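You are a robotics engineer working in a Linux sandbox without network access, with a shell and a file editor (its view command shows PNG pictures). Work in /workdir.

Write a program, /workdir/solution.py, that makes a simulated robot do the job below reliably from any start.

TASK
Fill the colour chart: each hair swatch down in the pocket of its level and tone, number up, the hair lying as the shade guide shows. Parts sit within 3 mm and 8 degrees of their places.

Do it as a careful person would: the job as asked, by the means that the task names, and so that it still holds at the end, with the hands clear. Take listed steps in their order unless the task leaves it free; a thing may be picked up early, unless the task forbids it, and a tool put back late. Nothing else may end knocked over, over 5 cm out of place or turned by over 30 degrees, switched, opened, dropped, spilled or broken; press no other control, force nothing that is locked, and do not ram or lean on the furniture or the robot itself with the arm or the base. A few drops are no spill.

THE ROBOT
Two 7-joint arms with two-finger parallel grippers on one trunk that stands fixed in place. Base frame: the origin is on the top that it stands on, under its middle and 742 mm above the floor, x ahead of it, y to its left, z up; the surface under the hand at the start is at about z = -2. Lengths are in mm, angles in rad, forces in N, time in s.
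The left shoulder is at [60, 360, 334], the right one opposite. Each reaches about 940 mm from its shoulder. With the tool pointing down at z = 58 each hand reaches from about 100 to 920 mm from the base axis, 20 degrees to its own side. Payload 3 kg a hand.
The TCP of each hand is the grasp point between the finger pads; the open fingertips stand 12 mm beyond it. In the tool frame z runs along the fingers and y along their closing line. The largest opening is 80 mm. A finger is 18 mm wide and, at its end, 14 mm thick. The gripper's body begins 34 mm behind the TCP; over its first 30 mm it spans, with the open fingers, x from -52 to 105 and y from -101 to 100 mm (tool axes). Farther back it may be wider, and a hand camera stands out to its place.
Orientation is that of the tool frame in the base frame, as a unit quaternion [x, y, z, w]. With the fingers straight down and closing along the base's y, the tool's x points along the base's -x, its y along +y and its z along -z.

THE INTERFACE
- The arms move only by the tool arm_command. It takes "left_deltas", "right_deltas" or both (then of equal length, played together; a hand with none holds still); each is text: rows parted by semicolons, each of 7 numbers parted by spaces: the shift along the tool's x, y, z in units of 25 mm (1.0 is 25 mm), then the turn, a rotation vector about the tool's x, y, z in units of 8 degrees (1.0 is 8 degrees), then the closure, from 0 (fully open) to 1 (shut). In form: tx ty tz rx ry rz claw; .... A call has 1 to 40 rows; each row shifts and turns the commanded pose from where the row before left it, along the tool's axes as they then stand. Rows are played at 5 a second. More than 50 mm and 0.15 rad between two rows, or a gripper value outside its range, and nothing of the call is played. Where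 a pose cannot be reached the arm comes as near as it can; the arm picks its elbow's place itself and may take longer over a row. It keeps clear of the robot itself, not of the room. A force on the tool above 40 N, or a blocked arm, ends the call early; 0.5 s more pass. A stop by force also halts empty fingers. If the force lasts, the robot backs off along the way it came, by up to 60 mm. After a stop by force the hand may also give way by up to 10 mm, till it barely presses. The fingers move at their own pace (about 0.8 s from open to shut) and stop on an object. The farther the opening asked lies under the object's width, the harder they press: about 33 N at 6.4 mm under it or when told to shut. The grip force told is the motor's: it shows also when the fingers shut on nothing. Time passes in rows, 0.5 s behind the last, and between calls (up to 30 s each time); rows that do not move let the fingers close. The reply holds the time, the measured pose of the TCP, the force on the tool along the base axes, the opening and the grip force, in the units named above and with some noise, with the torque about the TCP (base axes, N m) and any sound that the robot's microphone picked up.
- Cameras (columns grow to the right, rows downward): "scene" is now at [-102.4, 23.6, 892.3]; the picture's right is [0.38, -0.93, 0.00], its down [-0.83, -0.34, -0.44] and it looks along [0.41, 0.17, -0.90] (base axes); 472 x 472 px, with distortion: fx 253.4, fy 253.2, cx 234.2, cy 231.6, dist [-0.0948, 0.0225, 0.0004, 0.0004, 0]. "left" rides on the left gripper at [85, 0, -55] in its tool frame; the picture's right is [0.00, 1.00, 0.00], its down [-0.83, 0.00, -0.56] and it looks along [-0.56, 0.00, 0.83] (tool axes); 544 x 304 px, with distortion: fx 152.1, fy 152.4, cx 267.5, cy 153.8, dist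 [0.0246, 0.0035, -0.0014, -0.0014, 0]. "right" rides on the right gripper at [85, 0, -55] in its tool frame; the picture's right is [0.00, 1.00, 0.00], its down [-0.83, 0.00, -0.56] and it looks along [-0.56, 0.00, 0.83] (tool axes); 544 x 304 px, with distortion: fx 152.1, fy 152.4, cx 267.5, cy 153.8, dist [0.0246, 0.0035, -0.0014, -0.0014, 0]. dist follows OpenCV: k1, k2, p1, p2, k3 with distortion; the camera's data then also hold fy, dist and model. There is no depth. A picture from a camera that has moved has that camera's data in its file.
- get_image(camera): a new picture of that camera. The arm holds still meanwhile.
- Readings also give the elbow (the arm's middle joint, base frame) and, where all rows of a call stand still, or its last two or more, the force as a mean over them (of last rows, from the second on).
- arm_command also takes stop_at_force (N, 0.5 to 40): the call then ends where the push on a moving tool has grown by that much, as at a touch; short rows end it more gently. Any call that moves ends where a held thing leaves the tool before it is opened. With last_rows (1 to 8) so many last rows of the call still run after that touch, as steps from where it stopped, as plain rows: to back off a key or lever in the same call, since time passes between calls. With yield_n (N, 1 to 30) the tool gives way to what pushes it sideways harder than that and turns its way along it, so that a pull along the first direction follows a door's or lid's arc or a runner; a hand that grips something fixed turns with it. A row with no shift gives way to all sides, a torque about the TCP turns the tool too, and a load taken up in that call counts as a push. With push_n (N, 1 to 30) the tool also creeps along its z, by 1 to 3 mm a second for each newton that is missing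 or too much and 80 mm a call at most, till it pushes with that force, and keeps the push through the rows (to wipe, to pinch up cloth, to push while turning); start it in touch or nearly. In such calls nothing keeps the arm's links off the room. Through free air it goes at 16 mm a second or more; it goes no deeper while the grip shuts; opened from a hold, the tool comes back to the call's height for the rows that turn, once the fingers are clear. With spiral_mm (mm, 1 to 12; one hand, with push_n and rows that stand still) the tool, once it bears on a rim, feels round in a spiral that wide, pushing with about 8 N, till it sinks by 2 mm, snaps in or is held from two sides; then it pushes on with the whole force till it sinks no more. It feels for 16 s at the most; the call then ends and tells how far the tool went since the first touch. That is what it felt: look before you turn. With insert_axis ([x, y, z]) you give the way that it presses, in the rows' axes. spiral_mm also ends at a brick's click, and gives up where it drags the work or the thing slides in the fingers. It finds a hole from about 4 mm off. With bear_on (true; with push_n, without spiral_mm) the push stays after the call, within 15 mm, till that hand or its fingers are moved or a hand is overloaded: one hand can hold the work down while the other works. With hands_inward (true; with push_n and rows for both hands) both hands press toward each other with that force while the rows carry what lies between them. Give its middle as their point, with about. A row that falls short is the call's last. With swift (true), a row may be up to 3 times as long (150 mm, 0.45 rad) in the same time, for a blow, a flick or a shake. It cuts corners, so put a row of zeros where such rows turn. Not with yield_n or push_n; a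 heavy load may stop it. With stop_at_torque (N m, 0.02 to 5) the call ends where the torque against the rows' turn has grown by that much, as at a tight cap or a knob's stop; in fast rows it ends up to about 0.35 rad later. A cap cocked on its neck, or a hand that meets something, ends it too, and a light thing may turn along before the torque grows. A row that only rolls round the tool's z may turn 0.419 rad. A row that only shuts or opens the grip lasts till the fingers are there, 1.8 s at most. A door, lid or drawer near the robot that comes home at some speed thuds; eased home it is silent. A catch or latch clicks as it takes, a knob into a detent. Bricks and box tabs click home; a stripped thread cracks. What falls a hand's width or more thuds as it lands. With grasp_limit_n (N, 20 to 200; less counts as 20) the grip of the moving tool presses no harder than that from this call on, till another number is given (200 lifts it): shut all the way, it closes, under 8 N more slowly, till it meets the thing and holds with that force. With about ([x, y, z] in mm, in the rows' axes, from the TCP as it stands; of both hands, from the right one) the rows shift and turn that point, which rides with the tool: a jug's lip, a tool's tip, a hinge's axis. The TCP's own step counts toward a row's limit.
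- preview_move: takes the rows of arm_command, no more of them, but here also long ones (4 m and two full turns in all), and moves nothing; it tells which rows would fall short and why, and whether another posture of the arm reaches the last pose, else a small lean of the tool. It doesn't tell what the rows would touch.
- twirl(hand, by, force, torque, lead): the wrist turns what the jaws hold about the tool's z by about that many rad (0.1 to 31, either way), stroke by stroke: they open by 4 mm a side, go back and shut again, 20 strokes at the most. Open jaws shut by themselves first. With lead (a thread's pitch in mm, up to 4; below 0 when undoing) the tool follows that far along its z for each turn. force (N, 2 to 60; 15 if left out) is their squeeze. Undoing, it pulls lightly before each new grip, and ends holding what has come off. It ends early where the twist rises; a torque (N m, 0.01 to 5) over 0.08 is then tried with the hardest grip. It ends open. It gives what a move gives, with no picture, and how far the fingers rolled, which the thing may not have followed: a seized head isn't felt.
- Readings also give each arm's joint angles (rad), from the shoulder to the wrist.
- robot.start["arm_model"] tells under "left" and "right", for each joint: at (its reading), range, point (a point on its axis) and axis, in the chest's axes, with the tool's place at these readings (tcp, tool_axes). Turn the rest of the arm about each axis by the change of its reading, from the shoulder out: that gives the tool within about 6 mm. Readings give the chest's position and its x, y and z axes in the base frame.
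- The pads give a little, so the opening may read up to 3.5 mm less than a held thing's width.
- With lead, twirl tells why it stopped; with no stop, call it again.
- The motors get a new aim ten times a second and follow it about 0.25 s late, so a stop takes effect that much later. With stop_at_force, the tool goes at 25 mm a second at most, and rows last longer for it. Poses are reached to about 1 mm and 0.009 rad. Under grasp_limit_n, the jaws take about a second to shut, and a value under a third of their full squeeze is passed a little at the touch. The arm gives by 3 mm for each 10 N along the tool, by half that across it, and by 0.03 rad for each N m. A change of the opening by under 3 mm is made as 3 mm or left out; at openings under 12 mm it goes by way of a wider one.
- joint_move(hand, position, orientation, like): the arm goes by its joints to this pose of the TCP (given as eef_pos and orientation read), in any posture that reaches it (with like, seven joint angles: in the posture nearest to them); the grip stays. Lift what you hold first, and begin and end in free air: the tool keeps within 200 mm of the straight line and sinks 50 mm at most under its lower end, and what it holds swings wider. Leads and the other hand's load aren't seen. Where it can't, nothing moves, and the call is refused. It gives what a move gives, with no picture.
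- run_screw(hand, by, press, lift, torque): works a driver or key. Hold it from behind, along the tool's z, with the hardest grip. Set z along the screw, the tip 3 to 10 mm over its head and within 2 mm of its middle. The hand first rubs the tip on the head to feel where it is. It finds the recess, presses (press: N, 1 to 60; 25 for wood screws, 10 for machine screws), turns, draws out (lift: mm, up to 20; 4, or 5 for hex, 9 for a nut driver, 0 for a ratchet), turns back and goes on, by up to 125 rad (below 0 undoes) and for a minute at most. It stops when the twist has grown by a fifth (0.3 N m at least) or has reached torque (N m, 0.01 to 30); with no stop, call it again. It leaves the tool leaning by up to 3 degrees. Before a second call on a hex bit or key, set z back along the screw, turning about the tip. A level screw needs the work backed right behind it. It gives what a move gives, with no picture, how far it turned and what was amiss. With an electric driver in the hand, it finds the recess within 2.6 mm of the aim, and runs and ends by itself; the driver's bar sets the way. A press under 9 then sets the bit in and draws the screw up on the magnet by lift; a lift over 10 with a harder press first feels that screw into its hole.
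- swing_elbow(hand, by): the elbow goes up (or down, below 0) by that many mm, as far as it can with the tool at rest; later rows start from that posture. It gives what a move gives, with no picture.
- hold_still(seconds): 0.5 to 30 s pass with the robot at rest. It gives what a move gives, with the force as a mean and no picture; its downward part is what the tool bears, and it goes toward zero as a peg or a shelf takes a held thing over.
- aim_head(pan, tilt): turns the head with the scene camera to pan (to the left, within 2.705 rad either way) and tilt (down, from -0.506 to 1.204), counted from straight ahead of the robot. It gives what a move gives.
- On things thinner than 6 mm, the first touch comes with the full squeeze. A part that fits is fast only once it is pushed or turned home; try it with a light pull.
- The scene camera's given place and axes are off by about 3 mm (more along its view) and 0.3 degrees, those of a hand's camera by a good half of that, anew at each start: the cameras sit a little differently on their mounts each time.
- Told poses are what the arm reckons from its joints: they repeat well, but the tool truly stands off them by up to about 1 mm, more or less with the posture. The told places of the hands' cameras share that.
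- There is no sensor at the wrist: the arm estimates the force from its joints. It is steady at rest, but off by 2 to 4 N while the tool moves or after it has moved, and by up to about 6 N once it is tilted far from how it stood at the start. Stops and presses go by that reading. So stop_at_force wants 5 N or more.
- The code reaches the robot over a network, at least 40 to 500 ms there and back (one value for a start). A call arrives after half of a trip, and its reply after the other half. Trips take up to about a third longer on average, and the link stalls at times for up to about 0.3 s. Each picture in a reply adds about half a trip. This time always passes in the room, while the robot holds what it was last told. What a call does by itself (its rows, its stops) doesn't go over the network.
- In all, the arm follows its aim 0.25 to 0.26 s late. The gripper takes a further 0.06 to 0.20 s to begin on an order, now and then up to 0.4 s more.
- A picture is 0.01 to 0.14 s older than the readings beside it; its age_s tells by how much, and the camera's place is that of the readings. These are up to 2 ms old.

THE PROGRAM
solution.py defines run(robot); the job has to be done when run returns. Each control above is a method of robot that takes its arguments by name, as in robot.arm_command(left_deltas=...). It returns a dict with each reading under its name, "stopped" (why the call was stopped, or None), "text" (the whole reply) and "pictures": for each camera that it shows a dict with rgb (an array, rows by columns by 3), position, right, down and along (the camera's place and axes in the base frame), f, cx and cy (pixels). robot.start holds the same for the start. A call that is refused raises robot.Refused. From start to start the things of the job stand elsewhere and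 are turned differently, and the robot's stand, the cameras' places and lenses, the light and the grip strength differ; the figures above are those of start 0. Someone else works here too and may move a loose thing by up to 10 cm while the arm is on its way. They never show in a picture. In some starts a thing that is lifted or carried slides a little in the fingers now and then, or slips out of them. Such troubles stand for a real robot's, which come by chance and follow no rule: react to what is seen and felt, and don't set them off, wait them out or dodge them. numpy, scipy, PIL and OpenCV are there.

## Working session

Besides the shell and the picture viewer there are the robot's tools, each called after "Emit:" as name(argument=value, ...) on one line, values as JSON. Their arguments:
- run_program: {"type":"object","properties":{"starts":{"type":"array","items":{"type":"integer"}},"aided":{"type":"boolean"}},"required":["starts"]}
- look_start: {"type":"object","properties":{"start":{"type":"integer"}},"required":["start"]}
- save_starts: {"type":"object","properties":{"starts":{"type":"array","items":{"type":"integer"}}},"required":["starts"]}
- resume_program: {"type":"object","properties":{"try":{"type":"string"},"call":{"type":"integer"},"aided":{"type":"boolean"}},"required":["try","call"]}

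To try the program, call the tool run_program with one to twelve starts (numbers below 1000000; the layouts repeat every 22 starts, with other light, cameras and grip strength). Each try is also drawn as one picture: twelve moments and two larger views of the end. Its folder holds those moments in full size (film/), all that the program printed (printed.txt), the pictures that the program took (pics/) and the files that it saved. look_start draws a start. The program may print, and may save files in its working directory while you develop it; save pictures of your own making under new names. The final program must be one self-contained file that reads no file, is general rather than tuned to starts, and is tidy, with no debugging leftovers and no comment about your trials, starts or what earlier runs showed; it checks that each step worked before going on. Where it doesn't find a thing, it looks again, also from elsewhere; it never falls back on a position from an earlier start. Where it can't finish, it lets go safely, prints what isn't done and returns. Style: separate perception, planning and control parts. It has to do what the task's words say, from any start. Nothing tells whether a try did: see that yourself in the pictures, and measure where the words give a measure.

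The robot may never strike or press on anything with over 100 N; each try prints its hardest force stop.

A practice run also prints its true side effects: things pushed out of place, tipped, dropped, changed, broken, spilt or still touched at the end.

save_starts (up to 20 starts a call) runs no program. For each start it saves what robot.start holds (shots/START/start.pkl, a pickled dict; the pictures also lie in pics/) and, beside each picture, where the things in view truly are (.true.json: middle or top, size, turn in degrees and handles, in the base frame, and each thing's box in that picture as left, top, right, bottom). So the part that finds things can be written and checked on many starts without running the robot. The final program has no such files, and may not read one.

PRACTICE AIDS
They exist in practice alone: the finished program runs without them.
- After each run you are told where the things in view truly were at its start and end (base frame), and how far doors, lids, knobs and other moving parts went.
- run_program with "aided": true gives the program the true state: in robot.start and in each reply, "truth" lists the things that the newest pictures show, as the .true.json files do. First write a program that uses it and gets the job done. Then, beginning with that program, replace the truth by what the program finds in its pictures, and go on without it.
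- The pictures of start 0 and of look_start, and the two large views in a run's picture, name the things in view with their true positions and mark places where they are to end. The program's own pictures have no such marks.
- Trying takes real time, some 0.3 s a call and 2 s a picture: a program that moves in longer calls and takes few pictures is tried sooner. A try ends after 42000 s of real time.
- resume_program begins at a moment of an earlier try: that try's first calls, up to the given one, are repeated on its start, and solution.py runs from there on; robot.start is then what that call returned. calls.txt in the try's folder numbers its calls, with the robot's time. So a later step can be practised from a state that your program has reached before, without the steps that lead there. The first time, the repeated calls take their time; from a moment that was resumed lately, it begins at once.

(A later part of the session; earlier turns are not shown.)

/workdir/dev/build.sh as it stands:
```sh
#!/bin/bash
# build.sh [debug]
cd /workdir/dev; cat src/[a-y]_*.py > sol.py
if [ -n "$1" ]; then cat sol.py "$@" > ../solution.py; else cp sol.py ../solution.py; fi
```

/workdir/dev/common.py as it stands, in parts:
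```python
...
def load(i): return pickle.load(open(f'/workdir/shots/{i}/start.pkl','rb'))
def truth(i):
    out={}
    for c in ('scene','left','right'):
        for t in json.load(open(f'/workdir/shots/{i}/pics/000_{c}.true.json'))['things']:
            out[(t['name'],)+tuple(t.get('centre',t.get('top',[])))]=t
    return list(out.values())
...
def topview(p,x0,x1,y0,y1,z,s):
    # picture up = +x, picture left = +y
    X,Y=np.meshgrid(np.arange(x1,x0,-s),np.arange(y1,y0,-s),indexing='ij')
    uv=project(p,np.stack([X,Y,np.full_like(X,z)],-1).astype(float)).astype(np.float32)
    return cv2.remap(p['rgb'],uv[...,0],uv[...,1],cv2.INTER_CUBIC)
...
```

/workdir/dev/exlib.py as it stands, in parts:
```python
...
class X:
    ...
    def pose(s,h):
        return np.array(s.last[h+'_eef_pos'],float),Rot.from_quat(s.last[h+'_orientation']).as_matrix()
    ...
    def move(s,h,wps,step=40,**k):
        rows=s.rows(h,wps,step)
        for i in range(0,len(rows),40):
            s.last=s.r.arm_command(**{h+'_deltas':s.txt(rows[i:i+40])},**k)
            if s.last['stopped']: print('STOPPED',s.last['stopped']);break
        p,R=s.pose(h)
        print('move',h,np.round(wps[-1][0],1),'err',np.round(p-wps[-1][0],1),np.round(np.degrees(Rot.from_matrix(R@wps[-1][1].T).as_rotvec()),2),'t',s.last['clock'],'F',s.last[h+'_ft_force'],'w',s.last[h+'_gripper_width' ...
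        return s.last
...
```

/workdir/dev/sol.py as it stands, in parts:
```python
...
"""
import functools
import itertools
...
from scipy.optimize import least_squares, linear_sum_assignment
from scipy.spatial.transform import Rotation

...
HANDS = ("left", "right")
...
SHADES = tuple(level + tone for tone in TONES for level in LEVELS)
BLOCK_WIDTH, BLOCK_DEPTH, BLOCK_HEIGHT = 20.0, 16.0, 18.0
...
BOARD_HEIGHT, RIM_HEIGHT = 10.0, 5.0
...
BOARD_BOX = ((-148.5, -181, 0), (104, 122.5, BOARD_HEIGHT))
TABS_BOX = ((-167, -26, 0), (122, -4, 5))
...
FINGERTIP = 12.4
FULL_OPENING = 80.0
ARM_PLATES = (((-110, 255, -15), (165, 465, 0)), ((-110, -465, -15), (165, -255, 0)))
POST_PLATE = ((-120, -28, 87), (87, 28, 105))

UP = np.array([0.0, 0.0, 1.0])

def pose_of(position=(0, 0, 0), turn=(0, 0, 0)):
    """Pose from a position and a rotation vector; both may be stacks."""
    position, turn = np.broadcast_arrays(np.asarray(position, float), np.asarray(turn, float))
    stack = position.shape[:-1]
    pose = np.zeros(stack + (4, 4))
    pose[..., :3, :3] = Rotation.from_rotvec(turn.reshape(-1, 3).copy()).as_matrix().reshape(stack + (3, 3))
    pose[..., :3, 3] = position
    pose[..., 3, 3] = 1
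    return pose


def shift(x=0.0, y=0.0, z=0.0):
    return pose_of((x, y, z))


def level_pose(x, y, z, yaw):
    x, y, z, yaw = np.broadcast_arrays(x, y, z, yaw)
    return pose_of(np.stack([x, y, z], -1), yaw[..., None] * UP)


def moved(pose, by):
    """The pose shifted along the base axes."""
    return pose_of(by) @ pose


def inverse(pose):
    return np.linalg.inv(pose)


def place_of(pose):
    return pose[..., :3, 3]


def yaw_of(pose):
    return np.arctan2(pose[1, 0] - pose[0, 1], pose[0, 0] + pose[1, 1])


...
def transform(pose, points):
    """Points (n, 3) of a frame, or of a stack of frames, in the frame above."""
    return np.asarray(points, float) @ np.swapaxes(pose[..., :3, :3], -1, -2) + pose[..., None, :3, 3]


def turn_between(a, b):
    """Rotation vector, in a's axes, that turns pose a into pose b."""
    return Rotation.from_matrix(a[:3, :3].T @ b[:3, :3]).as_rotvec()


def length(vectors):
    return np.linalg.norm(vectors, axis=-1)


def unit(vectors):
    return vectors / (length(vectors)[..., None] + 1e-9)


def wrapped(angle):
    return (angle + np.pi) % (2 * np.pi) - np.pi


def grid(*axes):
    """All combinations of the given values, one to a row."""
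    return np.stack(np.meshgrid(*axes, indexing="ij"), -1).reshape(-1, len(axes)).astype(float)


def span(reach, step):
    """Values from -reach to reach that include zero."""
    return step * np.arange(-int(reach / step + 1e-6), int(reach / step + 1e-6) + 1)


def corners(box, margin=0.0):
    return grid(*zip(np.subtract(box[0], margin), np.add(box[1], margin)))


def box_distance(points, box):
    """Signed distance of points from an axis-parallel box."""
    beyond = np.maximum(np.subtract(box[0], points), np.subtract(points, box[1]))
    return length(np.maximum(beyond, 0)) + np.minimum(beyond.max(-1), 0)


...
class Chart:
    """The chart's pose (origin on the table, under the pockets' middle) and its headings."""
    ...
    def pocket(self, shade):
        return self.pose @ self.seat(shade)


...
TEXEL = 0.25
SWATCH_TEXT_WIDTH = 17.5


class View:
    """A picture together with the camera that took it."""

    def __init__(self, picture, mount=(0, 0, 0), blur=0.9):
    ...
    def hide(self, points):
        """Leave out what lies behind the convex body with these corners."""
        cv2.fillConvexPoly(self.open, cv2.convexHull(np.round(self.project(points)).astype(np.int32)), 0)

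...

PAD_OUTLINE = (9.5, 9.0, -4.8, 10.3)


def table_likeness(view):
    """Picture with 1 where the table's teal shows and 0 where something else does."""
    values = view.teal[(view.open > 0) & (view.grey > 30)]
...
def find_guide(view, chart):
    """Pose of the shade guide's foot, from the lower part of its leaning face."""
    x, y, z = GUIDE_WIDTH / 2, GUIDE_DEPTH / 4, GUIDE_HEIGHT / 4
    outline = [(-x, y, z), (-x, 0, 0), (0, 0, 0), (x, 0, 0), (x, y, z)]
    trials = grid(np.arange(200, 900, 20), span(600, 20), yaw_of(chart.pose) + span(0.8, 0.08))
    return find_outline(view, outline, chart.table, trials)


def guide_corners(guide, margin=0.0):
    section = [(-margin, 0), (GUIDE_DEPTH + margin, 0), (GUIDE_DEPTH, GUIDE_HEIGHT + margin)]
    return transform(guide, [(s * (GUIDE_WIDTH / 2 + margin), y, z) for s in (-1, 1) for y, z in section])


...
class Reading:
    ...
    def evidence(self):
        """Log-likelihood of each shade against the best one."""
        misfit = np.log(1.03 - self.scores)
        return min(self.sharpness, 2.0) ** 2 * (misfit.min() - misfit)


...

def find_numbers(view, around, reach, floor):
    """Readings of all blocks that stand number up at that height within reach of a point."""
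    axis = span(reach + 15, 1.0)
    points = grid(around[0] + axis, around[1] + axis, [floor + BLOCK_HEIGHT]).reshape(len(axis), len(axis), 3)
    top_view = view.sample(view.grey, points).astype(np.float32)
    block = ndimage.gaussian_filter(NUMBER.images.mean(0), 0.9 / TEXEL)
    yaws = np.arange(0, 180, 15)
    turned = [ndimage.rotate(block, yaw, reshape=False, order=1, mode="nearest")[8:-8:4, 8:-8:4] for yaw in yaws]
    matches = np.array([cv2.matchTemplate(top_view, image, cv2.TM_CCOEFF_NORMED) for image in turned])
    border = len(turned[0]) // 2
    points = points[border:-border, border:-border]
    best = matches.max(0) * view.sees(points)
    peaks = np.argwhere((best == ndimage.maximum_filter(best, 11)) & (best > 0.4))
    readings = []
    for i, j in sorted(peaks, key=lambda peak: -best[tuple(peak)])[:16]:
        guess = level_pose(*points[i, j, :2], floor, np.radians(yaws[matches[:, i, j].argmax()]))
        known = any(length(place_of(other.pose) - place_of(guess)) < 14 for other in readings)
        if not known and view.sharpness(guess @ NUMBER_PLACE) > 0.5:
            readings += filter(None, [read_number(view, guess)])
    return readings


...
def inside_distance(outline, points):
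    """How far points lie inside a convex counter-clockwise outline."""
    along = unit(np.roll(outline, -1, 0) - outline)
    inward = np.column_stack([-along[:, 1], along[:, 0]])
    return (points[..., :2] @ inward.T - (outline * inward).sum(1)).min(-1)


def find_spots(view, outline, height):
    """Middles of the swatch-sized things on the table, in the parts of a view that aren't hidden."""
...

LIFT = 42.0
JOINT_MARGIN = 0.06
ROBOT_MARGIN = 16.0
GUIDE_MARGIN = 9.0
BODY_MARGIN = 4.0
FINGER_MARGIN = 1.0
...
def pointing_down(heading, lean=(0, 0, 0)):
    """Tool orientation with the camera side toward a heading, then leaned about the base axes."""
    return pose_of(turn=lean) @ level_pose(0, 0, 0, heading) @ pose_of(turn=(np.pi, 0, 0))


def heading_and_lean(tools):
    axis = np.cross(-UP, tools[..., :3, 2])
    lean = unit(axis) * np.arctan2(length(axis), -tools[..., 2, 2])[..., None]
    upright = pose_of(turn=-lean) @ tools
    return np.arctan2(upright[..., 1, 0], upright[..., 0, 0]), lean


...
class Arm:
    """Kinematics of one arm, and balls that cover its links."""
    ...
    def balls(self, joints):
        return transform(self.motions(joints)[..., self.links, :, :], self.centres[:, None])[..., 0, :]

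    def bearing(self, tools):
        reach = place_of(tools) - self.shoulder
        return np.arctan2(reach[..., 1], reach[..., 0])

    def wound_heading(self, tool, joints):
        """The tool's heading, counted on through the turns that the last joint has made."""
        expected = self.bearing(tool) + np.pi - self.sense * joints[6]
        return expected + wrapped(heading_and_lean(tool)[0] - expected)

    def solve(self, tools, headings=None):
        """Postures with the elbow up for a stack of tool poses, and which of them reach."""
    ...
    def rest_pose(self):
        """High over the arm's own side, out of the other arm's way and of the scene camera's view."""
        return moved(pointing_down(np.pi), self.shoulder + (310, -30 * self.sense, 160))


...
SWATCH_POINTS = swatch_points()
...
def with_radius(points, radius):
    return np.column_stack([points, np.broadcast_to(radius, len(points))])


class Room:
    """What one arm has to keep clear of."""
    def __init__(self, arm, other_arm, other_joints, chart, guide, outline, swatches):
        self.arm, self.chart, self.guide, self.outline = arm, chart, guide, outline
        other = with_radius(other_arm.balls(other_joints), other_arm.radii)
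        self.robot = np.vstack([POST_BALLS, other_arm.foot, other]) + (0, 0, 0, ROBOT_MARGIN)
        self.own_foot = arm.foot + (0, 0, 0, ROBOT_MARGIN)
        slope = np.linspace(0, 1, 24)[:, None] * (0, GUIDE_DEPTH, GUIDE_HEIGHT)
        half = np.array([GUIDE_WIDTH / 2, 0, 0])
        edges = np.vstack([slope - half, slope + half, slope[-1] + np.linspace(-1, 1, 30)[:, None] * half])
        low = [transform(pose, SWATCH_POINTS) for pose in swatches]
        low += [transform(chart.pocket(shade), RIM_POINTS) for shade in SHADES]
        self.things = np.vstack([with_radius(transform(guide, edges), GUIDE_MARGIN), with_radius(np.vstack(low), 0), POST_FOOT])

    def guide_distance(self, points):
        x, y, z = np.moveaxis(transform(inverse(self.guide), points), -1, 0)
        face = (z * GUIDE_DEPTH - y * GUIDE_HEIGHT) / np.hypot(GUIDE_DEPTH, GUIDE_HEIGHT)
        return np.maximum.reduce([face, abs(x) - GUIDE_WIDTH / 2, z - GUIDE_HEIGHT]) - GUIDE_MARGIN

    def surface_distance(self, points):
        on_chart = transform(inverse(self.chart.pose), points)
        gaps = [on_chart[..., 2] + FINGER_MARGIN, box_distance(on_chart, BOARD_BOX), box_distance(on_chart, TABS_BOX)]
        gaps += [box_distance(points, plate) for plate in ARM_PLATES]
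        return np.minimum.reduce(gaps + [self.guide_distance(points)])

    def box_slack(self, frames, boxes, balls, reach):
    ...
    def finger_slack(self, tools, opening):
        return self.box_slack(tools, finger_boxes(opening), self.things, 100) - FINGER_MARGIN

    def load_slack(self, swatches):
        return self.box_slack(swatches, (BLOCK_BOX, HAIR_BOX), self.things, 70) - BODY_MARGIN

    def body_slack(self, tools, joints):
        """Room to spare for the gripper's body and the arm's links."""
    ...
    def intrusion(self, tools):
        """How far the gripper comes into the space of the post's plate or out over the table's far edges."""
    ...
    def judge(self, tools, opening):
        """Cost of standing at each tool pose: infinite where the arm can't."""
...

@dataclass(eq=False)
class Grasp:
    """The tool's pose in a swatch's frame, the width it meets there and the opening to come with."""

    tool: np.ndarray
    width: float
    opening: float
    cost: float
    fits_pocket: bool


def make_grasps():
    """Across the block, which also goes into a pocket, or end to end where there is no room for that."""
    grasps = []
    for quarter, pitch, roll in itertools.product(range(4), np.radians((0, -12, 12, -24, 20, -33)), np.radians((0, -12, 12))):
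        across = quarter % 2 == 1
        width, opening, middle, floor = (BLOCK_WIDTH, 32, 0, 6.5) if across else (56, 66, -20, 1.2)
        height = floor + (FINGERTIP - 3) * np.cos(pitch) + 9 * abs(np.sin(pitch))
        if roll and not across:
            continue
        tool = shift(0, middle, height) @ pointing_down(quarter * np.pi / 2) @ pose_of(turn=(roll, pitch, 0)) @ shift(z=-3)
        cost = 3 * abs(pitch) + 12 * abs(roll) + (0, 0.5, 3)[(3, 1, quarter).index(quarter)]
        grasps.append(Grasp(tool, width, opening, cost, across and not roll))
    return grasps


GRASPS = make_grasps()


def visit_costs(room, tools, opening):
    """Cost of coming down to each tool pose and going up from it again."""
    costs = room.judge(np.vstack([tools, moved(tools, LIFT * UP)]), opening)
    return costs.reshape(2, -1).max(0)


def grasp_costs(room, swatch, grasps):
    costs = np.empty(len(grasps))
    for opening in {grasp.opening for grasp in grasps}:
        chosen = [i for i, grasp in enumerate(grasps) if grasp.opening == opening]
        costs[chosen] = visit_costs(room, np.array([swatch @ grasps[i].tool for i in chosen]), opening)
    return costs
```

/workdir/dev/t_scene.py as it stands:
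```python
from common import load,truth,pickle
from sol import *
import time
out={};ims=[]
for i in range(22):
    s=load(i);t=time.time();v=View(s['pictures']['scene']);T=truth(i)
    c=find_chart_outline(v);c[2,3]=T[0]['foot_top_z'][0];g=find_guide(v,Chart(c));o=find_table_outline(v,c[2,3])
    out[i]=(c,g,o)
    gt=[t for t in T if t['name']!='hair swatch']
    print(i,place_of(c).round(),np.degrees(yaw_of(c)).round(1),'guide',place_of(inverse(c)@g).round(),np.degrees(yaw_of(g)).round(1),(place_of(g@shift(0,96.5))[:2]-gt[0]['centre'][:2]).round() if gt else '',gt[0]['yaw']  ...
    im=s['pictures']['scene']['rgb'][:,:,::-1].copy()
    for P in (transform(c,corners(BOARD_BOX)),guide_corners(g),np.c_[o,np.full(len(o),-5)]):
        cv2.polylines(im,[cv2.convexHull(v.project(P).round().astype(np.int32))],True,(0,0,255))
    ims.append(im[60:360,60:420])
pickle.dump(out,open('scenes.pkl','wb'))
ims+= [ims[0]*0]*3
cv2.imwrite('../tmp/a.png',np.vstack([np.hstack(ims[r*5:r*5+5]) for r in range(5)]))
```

```bash
cd /workdir/dev && python - <<'EOF'
import re
p='src/b_perception.py';s=open(p).read()
s=s.replace('''

PAD_OUTLINE = (9.5, 9.0, -4.8, 10.3)

''','\n').replace('SWATCH_TEXT_WIDTH = 17.5\n','SWATCH_TEXT_WIDTH = 17.5\nPAD_OUTLINE = (9.5, 9.0, -4.8, 10.3)\nGUIDE_LIP = 10.0\nLEGIBLE = 0.9\nSURE = 0.5\n')
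s=s.replace('''    outline = [(-x, y, z), (-x, 0, 0), (0, 0, 0), (x, 0, 0), (x, y, z)]
''','''    outline = np.array([(-x, y, z), (-x, 0, 0), (0, 0, 0), (x, 0, 0), (x, y, z)]) + (0, GUIDE_LIP, 0)
''')
s=s.replace('''def find_numbers(view, around, reach, floor):
    """Readings of all blocks that stand number up at that height within reach of a point."""
    axis = span(reach + 15, 1.0)
    points = grid(around[0] + axis, around[1] + axis, [floor + BLOCK_HEIGHT]).reshape(len(axis), len(axis), 3)
''','''def find_numbers(view, chart, around, reach):
    """Readings of all blocks that stand number up within reach of a point."""
    axis = span(reach + 15, 1.0)
    points = grid(around[0] + axis, around[1] + axis, [0]).reshape(len(axis), len(axis), 3)
    points[..., 2] = chart.floor(points) + BLOCK_HEIGHT
''').replace('''level_pose(*points[i, j, :2], floor, np.radians''','''level_pose(*(points[i, j] - BLOCK_HEIGHT * UP), np.radians''').replace('NUMBER_PLACE) > 0.5:','NUMBER_PLACE) > LEGIBLE:')
s=s.rstrip('\n')+'''


@dataclass(eq=False)
class Swatch:
    """What is known about one swatch."""

    pose: np.ndarray
    evidence: np.ndarray
    failures: collections.Counter = field(default_factory=collections.Counter)

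    @property
    def shade(self):
        return SHADES[self.evidence.argmax()]

    @property
    def sure(self):
        return np.diff(np.sort(self.evidence))[-1] > SURE

    def lies_at(self, pose, distance, angle):
        return length(place_of(self.pose) - place_of(pose)) < distance and length(turn_between(self.pose, pose)) < angle

    def covers(self, point):
        return length(transform(self.pose, [(0, -20, 0)])[0, :2] - point[:2]) < 32


class Scene:
    """All that has been seen so far."""

    def __init__(self, chart, guide, outline):
        self.chart, self.guide, self.outline = chart, guide, outline
        self.swatches = []

    def seated(self, swatch):
        return swatch.lies_at(self.chart.pocket(swatch.shade), 3.0, 0.12)

    def filled(self):
        return {swatch.shade for swatch in self.swatches if self.seated(swatch)}

    def loose(self):
        return [swatch for swatch in self.swatches if not self.seated(swatch)]

    def missing(self):
        return set(SHADES) - {swatch.shade for swatch in self.swatches}

    def note(self, view, around, reach):
        """Take in the numbers that a picture shows near a point; tells which swatches those are."""
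        seen = []
        for reading in find_numbers(view, self.chart, around, reach):
            swatch = next((known for known in self.swatches if known.lies_at(reading.pose, 10, 0.5)), None)
            if swatch is None:
                swatch = Swatch(reading.pose, np.zeros(len(SHADES)))
                self.swatches = [known for known in self.swatches if not known.lies_at(reading.pose, 14, 4)] + [swatch]
            swatch.pose = reading.pose
            swatch.evidence = swatch.evidence + reading.evidence
            seen.append(swatch)
        return seen

    def spots(self, view):
        """Places on the table where a picture shows something that may be a swatch."""
        view.hide(transform(self.chart.pose, corners(BOARD_BOX, 6)))
        view.hide(transform(self.chart.pose, corners(TABS_BOX, 6)))
        view.hide(guide_corners(self.guide, 4))
        view.hide(corners(POST_FOOT_BOX))
        view.hide(corners(POST_PLATE, 4))
        for plate in ARM_PLATES:
            view.hide(corners(plate, 4))
        return find_spots(view, self.outline, self.chart.table)


'''
open(p,'w').write(s)

p='src/a_geometry.py';s=open(p).read()
s=s.replace('import functools','import collections\nimport functools')
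s=s.replace('POST_PLATE = ','POST_FOOT_BOX = ((-55, -55, 0), (55, 55, 55))\nPOST_PLATE = ')
s=s.rstrip('\n')+'''

    def floor(self, points):
        """Height of the board or the table under each point."""
        local = transform(inverse(self.pose), points) * (1, 1, 0)
        return self.table + BOARD_HEIGHT * (box_distance(local + UP, BOARD_BOX) < 0)


'''
open(p,'w').write(s)

p='src/c_planning.py';s=open(p).read()
s=s[:s.index('@dataclass(eq=False)\nclass Grasp')]
s=s.replace('LIFT = 42.0\n','LIFT = 42.0\nROW_LENGTH, ROW_TURN = 36.0, 0.14\nRELEASE_GAP = 8.0\nEASY, RELAY_COST, DRAG_COST, FAILURE_COST, CHANGE_COST = 4.0, 2.0, 3.0, 2.5, 1.5\n')
s=s.replace('''        other = with_radius(other_arm.balls(other_joints), other_arm.radii)
''','''        other = other_arm.hull(other_joints)
''')
s=s.replace('''    def bearing(self, tools):''','''    def hull(self, joints):
        """Balls (x, y, z, radius) round the links and the gripper."""
        gripper = transform(self.tool(joints), [(0, -65, -70), (0, 65, -70), (65, 0, -70), (0, 0, -35)])
        return np.vstack([with_radius(self.balls(joints), self.radii), with_radius(gripper, 55)])

    def bearing(self, tools):''')
s=s.replace('''    def surface_distance(self, points):
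        on_chart = transform(inverse(self.chart.pose), points)
        gaps = [on_chart[..., 2] + FINGER_MARGIN, box_distance(on_chart, BOARD_BOX), box_distance(on_chart, TABS_BOX)]
        gaps += [box_distance(points, plate) for plate in ARM_PLATES]
        return np.minimum.reduce(gaps + [self.guide_distance(points)])
''','''    def fixture_distance(self, points):
        on_chart = transform(inverse(self.chart.pose), points)
        gaps = [box_distance(on_chart, BOARD_BOX), box_distance(on_chart, TABS_BOX), self.guide_distance(points)]
        return np.minimum.reduce(gaps + [box_distance(points, plate) for plate in ARM_PLATES])

    def surface_distance(self, points):
        return np.minimum(self.fixture_distance(points), points[..., 2] - self.chart.table + FINGER_MARGIN)

    def ground_slack(self, swatches):
        """Free table round swatches that lie at these poses."""
        points = transform(swatches, SWATCH_POINTS * (1, 1, 0) + UP)
        low = self.things[self.things[:, 2] < self.chart.table + 30]
        things = (length(points[..., None, :2] - low[:, :2]) - low[:, 3]).min(-1)
        plates = [box_distance(points * (1, 1, 0), plate) for plate in ARM_PLATES]
        edge = inside_distance(self.outline, points) - 40
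        return np.minimum.reduce([things, self.fixture_distance(points), edge] + plates).min(-1)
''')
s+='''@dataclass(eq=False)
class Grasp:
    """The tool's pose in a swatch's frame, the width it meets there and the opening to come with."""

    tool: np.ndarray
    width: float
    opening: float
    cost: float


def block_grasp(heading, pitch):
    """The fingers on the two sides of the block, high enough to clear a pocket's rim."""
    height = RIM_HEIGHT + 1.5 + (FINGERTIP - 3) * np.cos(pitch) + 9 * abs(np.sin(pitch))
    tool = shift(z=height) @ pointing_down(heading) @ pose_of(turn=(0, pitch, 0)) @ shift(z=-3)
    return Grasp(tool, BLOCK_WIDTH, BLOCK_WIDTH + 12, 3 * abs(pitch) + 0.5 * (heading > 0))


def top_touch(heading, pitch):
    """The shut fingertips on top of the block, to draw it out of a tight place."""
    tip = shift(9 * np.sign(pitch), 0, -FINGERTIP)
    tool = shift(z=BLOCK_HEIGHT) @ pointing_down(heading) @ pose_of(turn=(0, pitch, 0)) @ tip
    return Grasp(tool, 0, 0, 2 * abs(pitch))


GRASPS = [block_grasp(*angles[::-1]) for angles in np.radians(grid((0, -12, 12, -24, 20, -33), (-90, 90)))]
TOUCHES = [top_touch(*angles) for angles in np.radians(grid(range(0, 360, 15), (0, -15, 15, -30, 30, 45)))]


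def visit_costs(room, swatches, grasps, opening=None):
    """Cost of coming down with each grasp (columns) to each swatch pose (rows) and going up again."""
    tools = (np.reshape(swatches, (-1, 1, 4, 4)) @ np.array([grasp.tool for grasp in grasps])).reshape(-1, 4, 4)
    costs = room.judge(np.vstack([tools, moved(tools, LIFT * UP)]), opening or grasps[0].opening)
    return costs.reshape(2, -1, len(grasps)).max(0)


@dataclass
class Move:
    """One handling of a swatch: how it is taken and where it is left."""

    cost: float
    kind: str = None
    swatch: Swatch = None
    hand: str = None
    grasp: Grasp = None
    target: np.ndarray = None


def cheapest(moves):
    return min(moves, key=lambda move: move.cost, default=Move(np.inf))


class Planner:
    """Chooses what to do next, with which hand and from where to look."""

    def __init__(self, arms, scene):
        self.arms, self.scene = arms, scene
        self.rest_joints = {hand: arm.solve(arm.rest_pose()[None])[0][0] for hand, arm in arms.items()}
        self.seating = {}

    def room(self, hand, without=None, other_joints=None, also=()):
        scene, other = self.scene, other_hand(hand)
        swatches = [swatch.pose for swatch in scene.swatches if swatch is not without] + list(also)
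        joints = self.rest_joints[other] if other_joints is None else other_joints
        return Room(self.arms[hand], self.arms[other], joints, scene.chart, scene.guide, scene.outline, swatches)

    def seating_costs(self, hand, swatch):
        if (hand, swatch.shade) not in self.seating:
            chart = self.scene.chart
            room = self.room(hand, swatch, also=[chart.pocket(shade) for shade in SHADES if shade != swatch.shade])
            costs = visit_costs(room, chart.pocket(swatch.shade), GRASPS, BLOCK_WIDTH + RELEASE_GAP)
            self.seating[hand, swatch.shade] = costs[0]
        return self.seating[hand, swatch.shade]

    def taking_costs(self, hand, swatch, poses, grasps):
        own = [grasp.cost + FAILURE_COST * swatch.failures[hand, grasp] for grasp in grasps]
        return visit_costs(self.room(hand, swatch), poses, grasps) + own

    def onward_costs(self, swatch, poses, count=len(GRASPS)):
        """Cost of getting a swatch from each of these poses into its pocket."""
        costs = []
        for hand in HANDS:
            seating = np.minimum(self.seating_costs(hand, swatch)[:count], 2 * RELAY_COST)
            costs.append((self.taking_costs(hand, swatch, poses, GRASPS[:count]) + seating).min(1))
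        return np.min(costs, 0)

    def insertion(self, hand, swatch):
        costs = self.taking_costs(hand, swatch, swatch.pose, GRASPS)[0] + self.seating_costs(hand, swatch)
        return Move(costs.min(), "insert", swatch, hand, GRASPS[costs.argmin()], self.scene.chart.pocket(swatch.shade))

    def free_places(self, room, near, count=24):
        """Swatch poses on bare table, the nearest first."""
        chart = self.scene.chart
        points = transform(chart.pose, grid(span(440, 40), span(320, 40), [0]))
        places = []
        for point in sorted(points, key=lambda point: length(point - near) + 0.5 * length(point - place_of(chart.pose))):
            poses = level_pose(*point, np.arange(8) * np.pi / 4) @ shift(y=20)
            if room.ground_slack(poses[:1]) > 20:
                places.append(poses[room.ground_slack(poses) > 20])
                if len(places) == count:
                    break
        return np.vstack(places)

    def relay(self, hand, swatch):
        """Put the swatch down where one of the hands can take it on."""
        taking = self.taking_costs(hand, swatch, swatch.pose, GRASPS)[0]
        if np.isinf(taking.min()):
            return Move(np.inf)
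        room, grasp = self.room(hand, swatch), GRASPS[taking.argmin()]
        places = self.free_places(room, place_of(swatch.pose))
        costs = visit_costs(room, places, [grasp])[:, 0] + self.onward_costs(swatch, places, 2)
        costs += length(place_of(places) - place_of(swatch.pose)) / 500
        return Move(taking.min() + costs.min() + RELAY_COST, "relay", swatch, hand, grasp, places[costs.argmin()])

    def drag(self, hand, swatch):
        """Draw the swatch along a free lane to where it can be taken."""
        room = self.room(hand, swatch)
        least = min(5.0, room.ground_slack(swatch.pose[None])[0] - 1)
        lanes = []
        for heading in np.arange(16) * np.pi / 8:
            lane = moved(swatch.pose, np.arange(10, 210, 10)[:, None] * (np.cos(heading), np.sin(heading), 0))
            lanes.append(lane[np.minimum.accumulate(room.ground_slack(lane)) > least][2::3])
        touching = self.taking_costs(hand, swatch, swatch.pose, TOUCHES)[0]
        best = np.argsort(touching)[:5]
        moves = []
        for lane in filter(len, lanes if np.isfinite(touching.min()) else ()):
            way = np.maximum.accumulate(visit_costs(room, lane, [TOUCHES[i] for i in best]))
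            onward = self.onward_costs(swatch, lane) + 0.25 * np.arange(len(lane))
            costs = (way + touching[best]) / 2 + onward[:, None] + DRAG_COST
            stop, touch = np.unravel_index(costs.argmin(), costs.shape)
            moves.append(Move(costs.min(), "drag", swatch, hand, TOUCHES[best[touch]], lane[stop]))
        return cheapest(moves)

    def next_move(self, swatches, active):
        """The easy swatches go first, which makes room round the hard ones."""
        moves = [self.insertion(hand, swatch) for hand in HANDS for swatch in swatches]
        easy = [move for move in moves if move.cost < EASY]
        if easy:
            return min(easy, key=lambda move: move.cost + CHANGE_COST * (move.hand != active))
        return cheapest(moves + [plan(move.hand, move.swatch) for move in moves for plan in (self.relay, self.drag)])

    def outlooks(self, point, height, tools):
        """Hands and tool poses from which to look at a point, the best first; tools are where they are now."""
        rows = grid(np.arange(12) * np.pi / 6, np.radians((0, -17, 17, -34, 34)), (65, 20), (1, 1.4))
        heading, pitch, aside, far = rows.T
        poses = moved(pointing_down(heading), point) @ pose_of(turn=pitch[:, None] * (0, 1, 0))
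        poses = poses @ pose_of(-np.column_stack([aside, 0 * aside, height * far]))
        cameras = transform(poses, [CAMERA_PLACE])[:, 0] - point
        poor = 4 * (1 - unit(cameras)[:, 2]) + 2 * (far - 1) + abs(pitch)
        poor[place_of(poses)[:, 2] < self.scene.chart.table + BLOCK_HEIGHT + LIFT] = np.inf
        choices = []
        for hand, tool in tools.items():
            way = length(place_of(poses) - place_of(tool)) / 400 + abs(wrapped(heading - heading_and_lean(tool)[0])) / 3
            costs = self.room(hand).judge(poses, FULL_OPENING) + poor + way
            choices += [(costs[i], hand, poses[i]) for i in np.argsort(costs)[:3] if np.isfinite(costs[i])]
        return [choice[1:] for choice in sorted(choices, key=lambda choice: choice[0])]


def tools_at(states):
    """Tool poses from rows of x, y, z, wound heading and the leans about x and y."""
    lean = np.concatenate([states[..., 4:], np.zeros_like(states[..., :1])], -1)
    return moved(pointing_down(states[..., 3], lean), states[..., :3])


def state_of(arm, tool, joints):
    return np.r_[place_of(tool), arm.wound_heading(tool, joints), heading_and_lean(tool)[1][:2]]


def rows_needed(change):
    return np.hypot(length(change[..., :3]) / ROW_LENGTH, 1.1 * length(change[..., 3:]) / ROW_TURN)


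def states_between(start, goal, density=1):
    return np.linspace(start, goal, int(density * rows_needed(goal - start)) + 2)[1:]


def via_states(start, goal, count=40):
    """States that a detour may pass: near its two ends and scattered between them."""
    random = np.random.default_rng(0)
    shares = np.r_[np.zeros((count, 6)), np.ones((count, 6)), random.random((2 * count, 2)).repeat(3, 1)]
    states = start + shares * (goal - start)
    spread = random.uniform(40, 260, (len(states), 1))
    states[:, :3] += spread * random.uniform((-1, -1, -0.5), (1, 1, 1), (len(states), 3))
    states[:, 2] = np.maximum(states[:, 2], min(start[2], goal[2]))
    states[2 * count:, 4:] = 0
    return states


def routes(room, tool, joints, goal_tool, opening, held=None):
    """Clear ways to a tool pose as stacks of poses, the shortest first."""
    arm = room.arm
    ends = np.array([state_of(arm, tool, joints), state_of(arm, goal_tool, arm.solve(goal_tool[None])[0][0])])

    def slacks(states):
        tools = tools_at(states)
        postures, reached = arm.solve(tools, states[:, 3])
        gaps = [reached - 0.5, room.finger_slack(tools, opening) - 12, room.body_slack(tools, postures) - 4, -room.intrusion(tools)]
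        return np.array(gaps + ([] if held is None else [room.load_slack(tools @ held)]))

    allowed = np.minimum(slacks(ends).min(1, keepdims=True), 0) - 0.3
    nodes = np.vstack([ends, via_states(*ends)])
    nodes = nodes[(slacks(nodes) > allowed).all(0)]
    costs = rows_needed(nodes[:, None] - nodes) + 1

    @functools.cache
    def clear(a, b):
        return (slacks(states_between(nodes[a], nodes[b], 2)) > allowed).all()

    for _ in range(400):
        distances, towards_goal = dijkstra(costs, indices=1, return_predecessors=True)
        if np.isinf(distances[0]):
            return
        path = [0]
        while path[-1] != 1:
            path.append(towards_goal[path[-1]])
        legs = list(zip(path, path[1:]))
        blocked = next((leg for leg in legs if not clear(*leg)), None)
        if blocked is None:
            yield tools_at(np.vstack([states_between(nodes[a], nodes[b]) for a, b in legs]))
            blocked = max(legs, key=lambda leg: costs[leg])
        costs[blocked] = costs[blocked[::-1]] = 0
        for node in set(blocked) - {0, 1}:
            costs[node] *= 1.15
            costs[:, node] *= 1.15


'''
open(p,'w').write(s)
p='src/a_geometry.py';s=open(p).read()
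s=s.replace('from scipy.spatial.transform','from scipy.sparse.csgraph import dijkstra\nfrom scipy.spatial.transform')
s=s.replace('FULL_OPENING = 80.0\n','FULL_OPENING = 80.0\nCAMERA_PLACE = (85.0, 0.0, -55.0)\n')
s=s.replace('def pose_of(','def other_hand(hand):\n    return HANDS[1 - HANDS.index(hand)]\n\n\ndef pose_of(',1)
open(p,'w').write(s)
EOF
cat > t_plan.py <<'EOF'
from common import load,truth,pickle
from sol import *
import time,sys
np.set_printoptions(suppress=True,precision=2,linewidth=200)
S=pickle.load(open('scenes.pkl','rb'));n=collections.Counter()
def desc(g): 
    h,l=heading_and_lean(g.tool);return 'h%d pitch %d'%(round(np.degrees(h)),round(np.degrees(np.arcsin(g.tool[2,0]))))
for i in map(int,sys.argv[1:]):
    s=load(i);c,g,o=S[i];ch=Chart(c);chest=pose_of(s['chest position']);t0=time.time()
    arms={h:Arm(s['arm_model'][h],chest) for h in HANDS};sc=Scene(ch,g,o);pl=Planner(arms,sc)
    P=[level_pose(*t['centre'][:2],c[2,3],np.radians(t['yaw']))@shift(0,20) for t in truth(i) if t['name']=='hair swatch']
    perm=np.random.default_rng(i).permutation(16)
    sc.swatches=[Swatch(p,np.eye(16)[k]) for p,k in zip(P,perm)]
    tools={h:pose_of(s[h+'_eef_pos'],Rotation.from_quat(s[h+'_orientation']).as_rotvec()) for h in HANDS};J={h:np.array(s[h+'_joint angles']) for h in HANDS};rows=[0]
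    def go(h,goal,op,sw=None,held=None):
        t=time.time();r=next(routes(pl.room(h,sw,J[other_hand(h)]),tools[h],J[h],goal,op,held),None)
        if r is None or time.time()-t>2: print('    ROUTE',r is not None,h,place_of(tools[h]),place_of(goal),'%.1fs'%(time.time()-t))
        if r is not None:
            rows[0]+=len(r)
            for a,b in zip(r,r[1:]): assert length(turn_between(a,b))<.149
            if held is not None and r[:,2,3].max()>c[2,3]+90: print('    high carry',r[:,2,3].max().round())
        tools[h]=goal;J[h]=arms[h].solve(goal[None])[0][0]
    for h in HANDS: go(h,arms[h].rest_pose(),80)
    for sw in sc.swatches:
        if not pl.outlooks(place_of(sw.pose)+18*UP,65,tools): print('no outlook',place_of(sw.pose))
    act=None
    for k in range(30):
        if not sc.loose():break
        m=pl.next_move(sc.loose(),act);n[m.kind]+=1
        if m.kind is None: print('   STUCK',[(place_of(w.pose).round(),np.degrees(yaw_of(w.pose)).round()) for w in sc.loose()]);break
        if m.cost>EASY or m.kind!='insert': print('  ',m.kind,m.hand,'%.1f'%m.cost,place_of(m.swatch.pose).round(),np.degrees(yaw_of(m.swatch.pose)).round(),desc(m.grasp),(place_of(m.target)-place_of(m.swatch.pose)).round(),'intr',pl.room(m.hand).intrusion((m.swatch.pose@m.grasp.tool)[None]))
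        if act and act!=m.hand: go(act,arms[act].rest_pose(),32)
        act=m.hand;go(act,moved(m.swatch.pose@m.grasp.tool,LIFT*UP),32)
        goal=moved(m.target@m.grasp.tool,(LIFT-10*(m.kind=='insert'))*UP)
        if m.kind=='drag': tools[act]=goal;J[act]=arms[act].solve(goal[None])[0][0]
        else: go(act,goal,20,m.swatch,inverse(m.grasp.tool))
        m.swatch.pose=m.target
    print('L',i,'moves',k,'rows',rows,'%.0fs'%(time.time()-t0),flush=True)
print(n)
EOF
./build.sh && python t_scene.py >/dev/null && export OMP_NUM_THREADS=1 && (python t_plan.py 0 1 2 3 4 5 6 7 8 9 10 > ../tmp/p1.txt 2>&1 & python t_plan.py 11 12 13 14 15 16 17 18 19 20 21 > ../tmp/p2.txt 2>&1; wait); cat ../tmp/p1.txt ../tmp/p2.txt
```

```text
   relay left 4.2 [117. -80.  -2.] 20.0 h-90 pitch -24 [145.  77.   0.] intr [0.]
   drag right 6.1 [ 55. 216.  -2.] -127.0 h75 pitch -15 [ 83. -34.   0.] intr [0.]
   drag right 12.3 [ 76. -15.  -2.] 123.0 h90 pitch 45 [111.  46.   0.] intr [10.]
L 0 moves 19 rows [786] 28s
    high carry 91.0
   drag right 3.0 [559. 182.   0.] 169.0 h-30 pitch 0 [-28.  11.   0.] intr [0.]
   drag left 3.3 [658. 286.   0.] 103.0 h150 pitch 0 [-23.  55.   0.] intr [0.]
   drag left 4.9 [  89. -180.    0.] -20.0 h-135 pitch 15 [55. 23.  0.] intr [0.]
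   drag right 5.3 [214. 424.   0.] 177.0 h165 pitch -30 [ 85. -85.   0.] intr [0.]
L 1 moves 20 rows [899] 30s
   drag left 3.7 [591. 179.  -5.] -171.0 h-15 pitch 0 [-60.   0.   0.] intr [0.]
   drag left 4.1 [ 116. -191.   -5.] -12.0 h60 pitch -15 [21. 21.  0.] intr [0.]
L 2 moves 18 rows [656] 18s
L 3 moves 15 rows [661] 11s
   drag right 4.3 [127.  -5.  -5.] 63.0 h120 pitch 30 [30.  0.  0.] intr [0.]
L 4 moves 17 rows [711] 17s
   drag right 3.3 [ 498. -253.   -4.] -144.0 h-15 pitch 0 [-42.  42.   0.] intr [0.]
   drag right 3.3 [ 510. -168.   -4.] 179.0 h15 pitch 0 [-60.   0.   0.] intr [0.]
L 5 moves 18 rows [684] 17s
   drag left 4.0 [116. -45.  -4.] -166.0 h90 pitch -30 [ 64. -64.   0.] intr [0.]
   drag right 4.2 [165. 252.  -4.] 134.0 h150 pitch -15 [ 55. -23.   0.] intr [0.]
   drag left 4.6 [ 198. -321.   -4.] 65.0 h-75 pitch -30 [83. 34.  0.] intr [0.]
   insert right 4.8 [235. 329.  -4.] -153.0 h90 pitch -24 [  70. -467.   10.] intr [0.]
   insert left inf [527.  15.  -4.] -152.0 h-90 pitch 0 [-44. -13.  10.] intr [0.]
L 6 moves 19 rows [856] 42s
    ROUTE False left [308.78  48.97  59.23] [262.24 535.43  59.23] 8.8s
    ROUTE False left [262.24 535.43  59.23] [445.42  29.72  59.23] 8.4s
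   drag left 3.6 [ 162. -225.   -4.] -137.0 h-135 pitch -15 [21. 21.  0.] intr [0.]
   drag right 4.0 [140. 244.  -4.] 68.0 h-120 pitch -15 [ 55. -23.   0.] intr [0.]
   drag right 4.9 [77. 79. -4.] -76.0 h-75 pitch 45 [85. 85.  0.] intr [0.]
L 7 moves 19 rows [709] 47s
   drag right 3.8 [ 98. 202.  -2.] -42.0 h-15 pitch -15 [ 55. -23.   0.] intr [0.]
   drag right 4.5 [ 537. -101.   -2.] -3.0 h180 pitch 0 [   0. -180.    0.] intr [0.]
L 8 moves 18 rows [644] 16s
   drag right 3.9 [ 82. 191.  -1.] 173.0 h150 pitch -15 [ 55. -23.   0.] intr [0.]
   drag left 4.0 [475. -56.  -1.] -8.0 h180 pitch 0 [   0. -150.    0.] intr [0.]
   drag right 5.2 [195. 320.  -1.] 172.0 h15 pitch 45 [ 64. -64.   0.] intr [0.]
   drag left 9.0 [ 59. -64.  -1.] -7.0 h-45 pitch -30 [ 23. -55.   0.] intr [0.]
   insert right 4.0 [  82. -120.   -1.] -7.0 h-90 pitch 20 [143. 111.  10.] intr [0.]
    high carry 112.0
L 9 moves 20 rows [986] 35s
   drag right 5.5 [136.  17.  -8.] 15.0 h15 pitch -15 [  0. 150.   0.] intr [0.]
   insert left inf [513. -82.  -8.] -9.0 h-90 pitch 0 [-36.  89.  10.] intr [0.]
L 10 moves 17 rows [680] 15s
Counter({'insert': 175, 'drag': 24, 'relay': 1})
   drag left 3.3 [530. 139.  -9.] -35.0 h-150 pitch 0 [-60.   0.   0.] intr [0.]
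   drag right 3.4 [142. 202.  -9.] 113.0 h165 pitch -15 [ 28. -11.   0.] intr [0.]
   drag left 11.8 [  64. -121.   -9.] 131.0 h30 pitch 45 [ 69. 166.   0.] intr [0.]
   drag right 4.6 [133.  45.  -9.] 131.0 h120 pitch 30 [21. 21.  0.] intr [0.]
L 11 moves 19 rows [827] 30s
   drag left 4.8 [269. 436.  -1.] -176.0 h15 pitch 45 [ 34. -83.   0.] intr [0.]
L 12 moves 15 rows [611] 13s
   drag right 3.9 [ 628. -335.   -7.] -122.0 h-120 pitch 15 [ 23. -55.   0.] intr [0.]
    high carry 103.0
   drag left 4.3 [ 217. -326.   -7.] -119.0 h105 pitch -30 [83. 34.  0.] intr [0.]
   drag right 4.6 [ 69. 215.  -7.] -73.0 h15 pitch -15 [ 83. -34.   0.] intr [0.]
L 13 moves 19 rows [692] 27s
   relay left 3.2 [137. -79.  -9.] 58.0 h-90 pitch -12 [59. 82.  0.] intr [0.]
   drag right 3.5 [288. 374.  -9.] 121.0 h165 pitch -15 [30.  0.  0.] intr [0.]
   drag right 4.6 [108. 100.  -9.] -126.0 h165 pitch -15 [ 83. -34.   0.] intr [0.]
   drag right 7.7 [485.  69.  -9.] 127.0 h15 pitch 0 [ 69. 166.   0.] intr [0.]
   drag left 9.4 [ 17. -98.  -9.] 114.0 h30 pitch 45 [139.  57.   0.] intr [0.]
   insert left inf [451.  26.  -9.] -8.0 h-90 pitch 0 [-164.   69.   10.] intr [0.]
L 14 moves 20 rows [770] 53s
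   drag left 3.3 [527.  73. -10.] 20.0 h135 pitch 0 [ 0. 60.  0.] intr [0.]
   drag right 3.3 [ 527. -266.  -10.] -18.0 h-150 pitch 0 [-55.  23.   0.] intr [0.]
   drag left 3.6 [ 118. -106.  -10.] 153.0 h150 pitch -15 [ 42. -42.   0.] intr [0.]
   drag left 4.1 [ 252. -368.  -10.] 20.0 h0 pitch -30 [55. 23.  0.] intr [0.]
   drag left 5.2 [  38. -171.  -10.] 124.0 h75 pitch 30 [90.  0.  0.] intr [0.]
   drag right 5.4 [110.  85. -10.] -172.0 h-120 pitch -30 [83. 34.  0.] intr [0.]
   drag right 6.1 [542. -34. -10.] -2.0 h-165 pitch -15 [  0. 180.   0.] intr [0.]
   insert left inf [170. 358. -10.] 112.0 h-90 pitch 0 [ 106. -329.   10.] intr [0.]
L 15 moves 23 rows [907] 65s
L 16 moves 15 rows [702] 11s
   drag right 3.6 [145. 232.  -6.] -61.0 h-30 pitch -15 [ 23. -55.   0.] intr [0.]
   drag left 4.2 [ 207. -331.   -6.] 116.0 h-135 pitch -30 [83. 34.  0.] intr [0.]
   insert left inf [496. -25.  -6.] -167.0 h-90 pitch 0 [-133.   42.   10.] intr [0.]
L 17 moves 18 rows [793] 21s
   drag left 4.0 [155. -32.  -5.] -12.0 h-45 pitch -15 [60.  0.  0.] intr [0.]
   drag right 4.6 [212. 397.  -5.] 102.0 h-120 pitch -30 [111. -46.   0.] intr [0.]
L 18 moves 17 rows [709] 18s
   drag left 3.2 [ 464. -167.  -10.] 177.0 h-45 pitch 0 [-28.  11.   0.] intr [0.]
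   drag right 3.3 [566. 149. -10.] -172.0 h-30 pitch 0 [23. 55.  0.] intr [0.]
   drag right 4.0 [212. 290. -10.] -42.0 h-120 pitch 30 [  0. -60.   0.] intr [0.]
   drag left 4.4 [ 166. -275.  -10.] 52.0 h30 pitch -30 [83. 34.  0.] intr [0.]
L 19 moves 19 rows [815] 28s
   drag right 3.9 [127. 234.  -3.] 127.0 h165 pitch -15 [ 42. -42.   0.] intr [0.]
   drag right 6.7 [189. 323.  -3.] 78.0 h90 pitch 45 [166. -69.   0.] intr [0.]
   insert left inf [497. -31.  -3.] -143.0 h-90 pitch 0 [-268.   20.   10.] intr [0.]
   insert left inf [ 81. 254.  -3.] -71.0 h-90 pitch 0 [ 157. -310.   10.] intr [0.]
L 20 moves 18 rows [809] 21s
   drag right 4.4 [147. 263.  -7.] -69.0 h-15 pitch -30 [ 83. -34.   0.] intr [0.]
L 21 moves 17 rows [595] 12s
Counter({'insert': 169, 'drag': 30, 'relay': 1})
```

```bash
cd /workdir/dev && python - <<'EOF'
from common import *
ims=[]
for i,(x,y) in ((15,(170,358)),(20,(81,254)),(21,(147,263)),(19,(166,-275)),(14,(451,26)),(20,(497,-31))):
    t=min(truth(i),key=lambda t:np.hypot(t['centre'][0]-x,t['centre'][1]-y));print(i,t)
    p=load(i)['pictures']['scene'];ims.append(topview(p,x-150,x+150,y-150,y+150,0,.8)[:,:,::-1])
cv2.imwrite('../tmp/a.png',np.vstack([np.hstack(ims[:3]),np.hstack(ims[3:])]))
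EOF
```

```text
15 {'name': 'hair swatch', 'centre': [189.0, 365.0, -1.0], 'size': [25.0, 56.0, 18.0], 'yaw': 112.0, 'tilt': 0, 'foot_top_z': [-10.0, 9.0]}
20 {'name': 'hair swatch', 'centre': [62.0, 247.0, 6.0], 'size': [25.0, 56.0, 18.0], 'yaw': -71.0, 'tilt': 0, 'foot_top_z': [-3.0, 15.0]}
21 {'name': 'hair swatch', 'centre': [128.0, 256.0, 2.0], 'size': [25.0, 56.0, 18.0], 'yaw': -69.0, 'tilt': 0, 'foot_top_z': [-7.0, 11.0]}
19 {'name': 'hair swatch', 'centre': [182.0, -287.0, -1.0], 'size': [25.0, 56.0, 18.0], 'yaw': 52.0, 'tilt': 0, 'foot_top_z': [-10.0, 8.0]}
14 {'name': 'hair swatch', 'centre': [448.0, 6.0, 0.0], 'size': [25.0, 56.0, 18.0], 'yaw': -8.0, 'tilt': 0, 'foot_top_z': [-9.0, 9.0], 'box': [277, 68, 311, 88]}
20 {'name': 'hair swatch', 'centre': [485.0, -15.0, 6.0], 'size': [25.0, 56.0, 18.0], 'yaw': -143.0, 'tilt': 0, 'foot_top_z': [-3.0, 15.0], 'box': [464, 74, 509, 105]}
```

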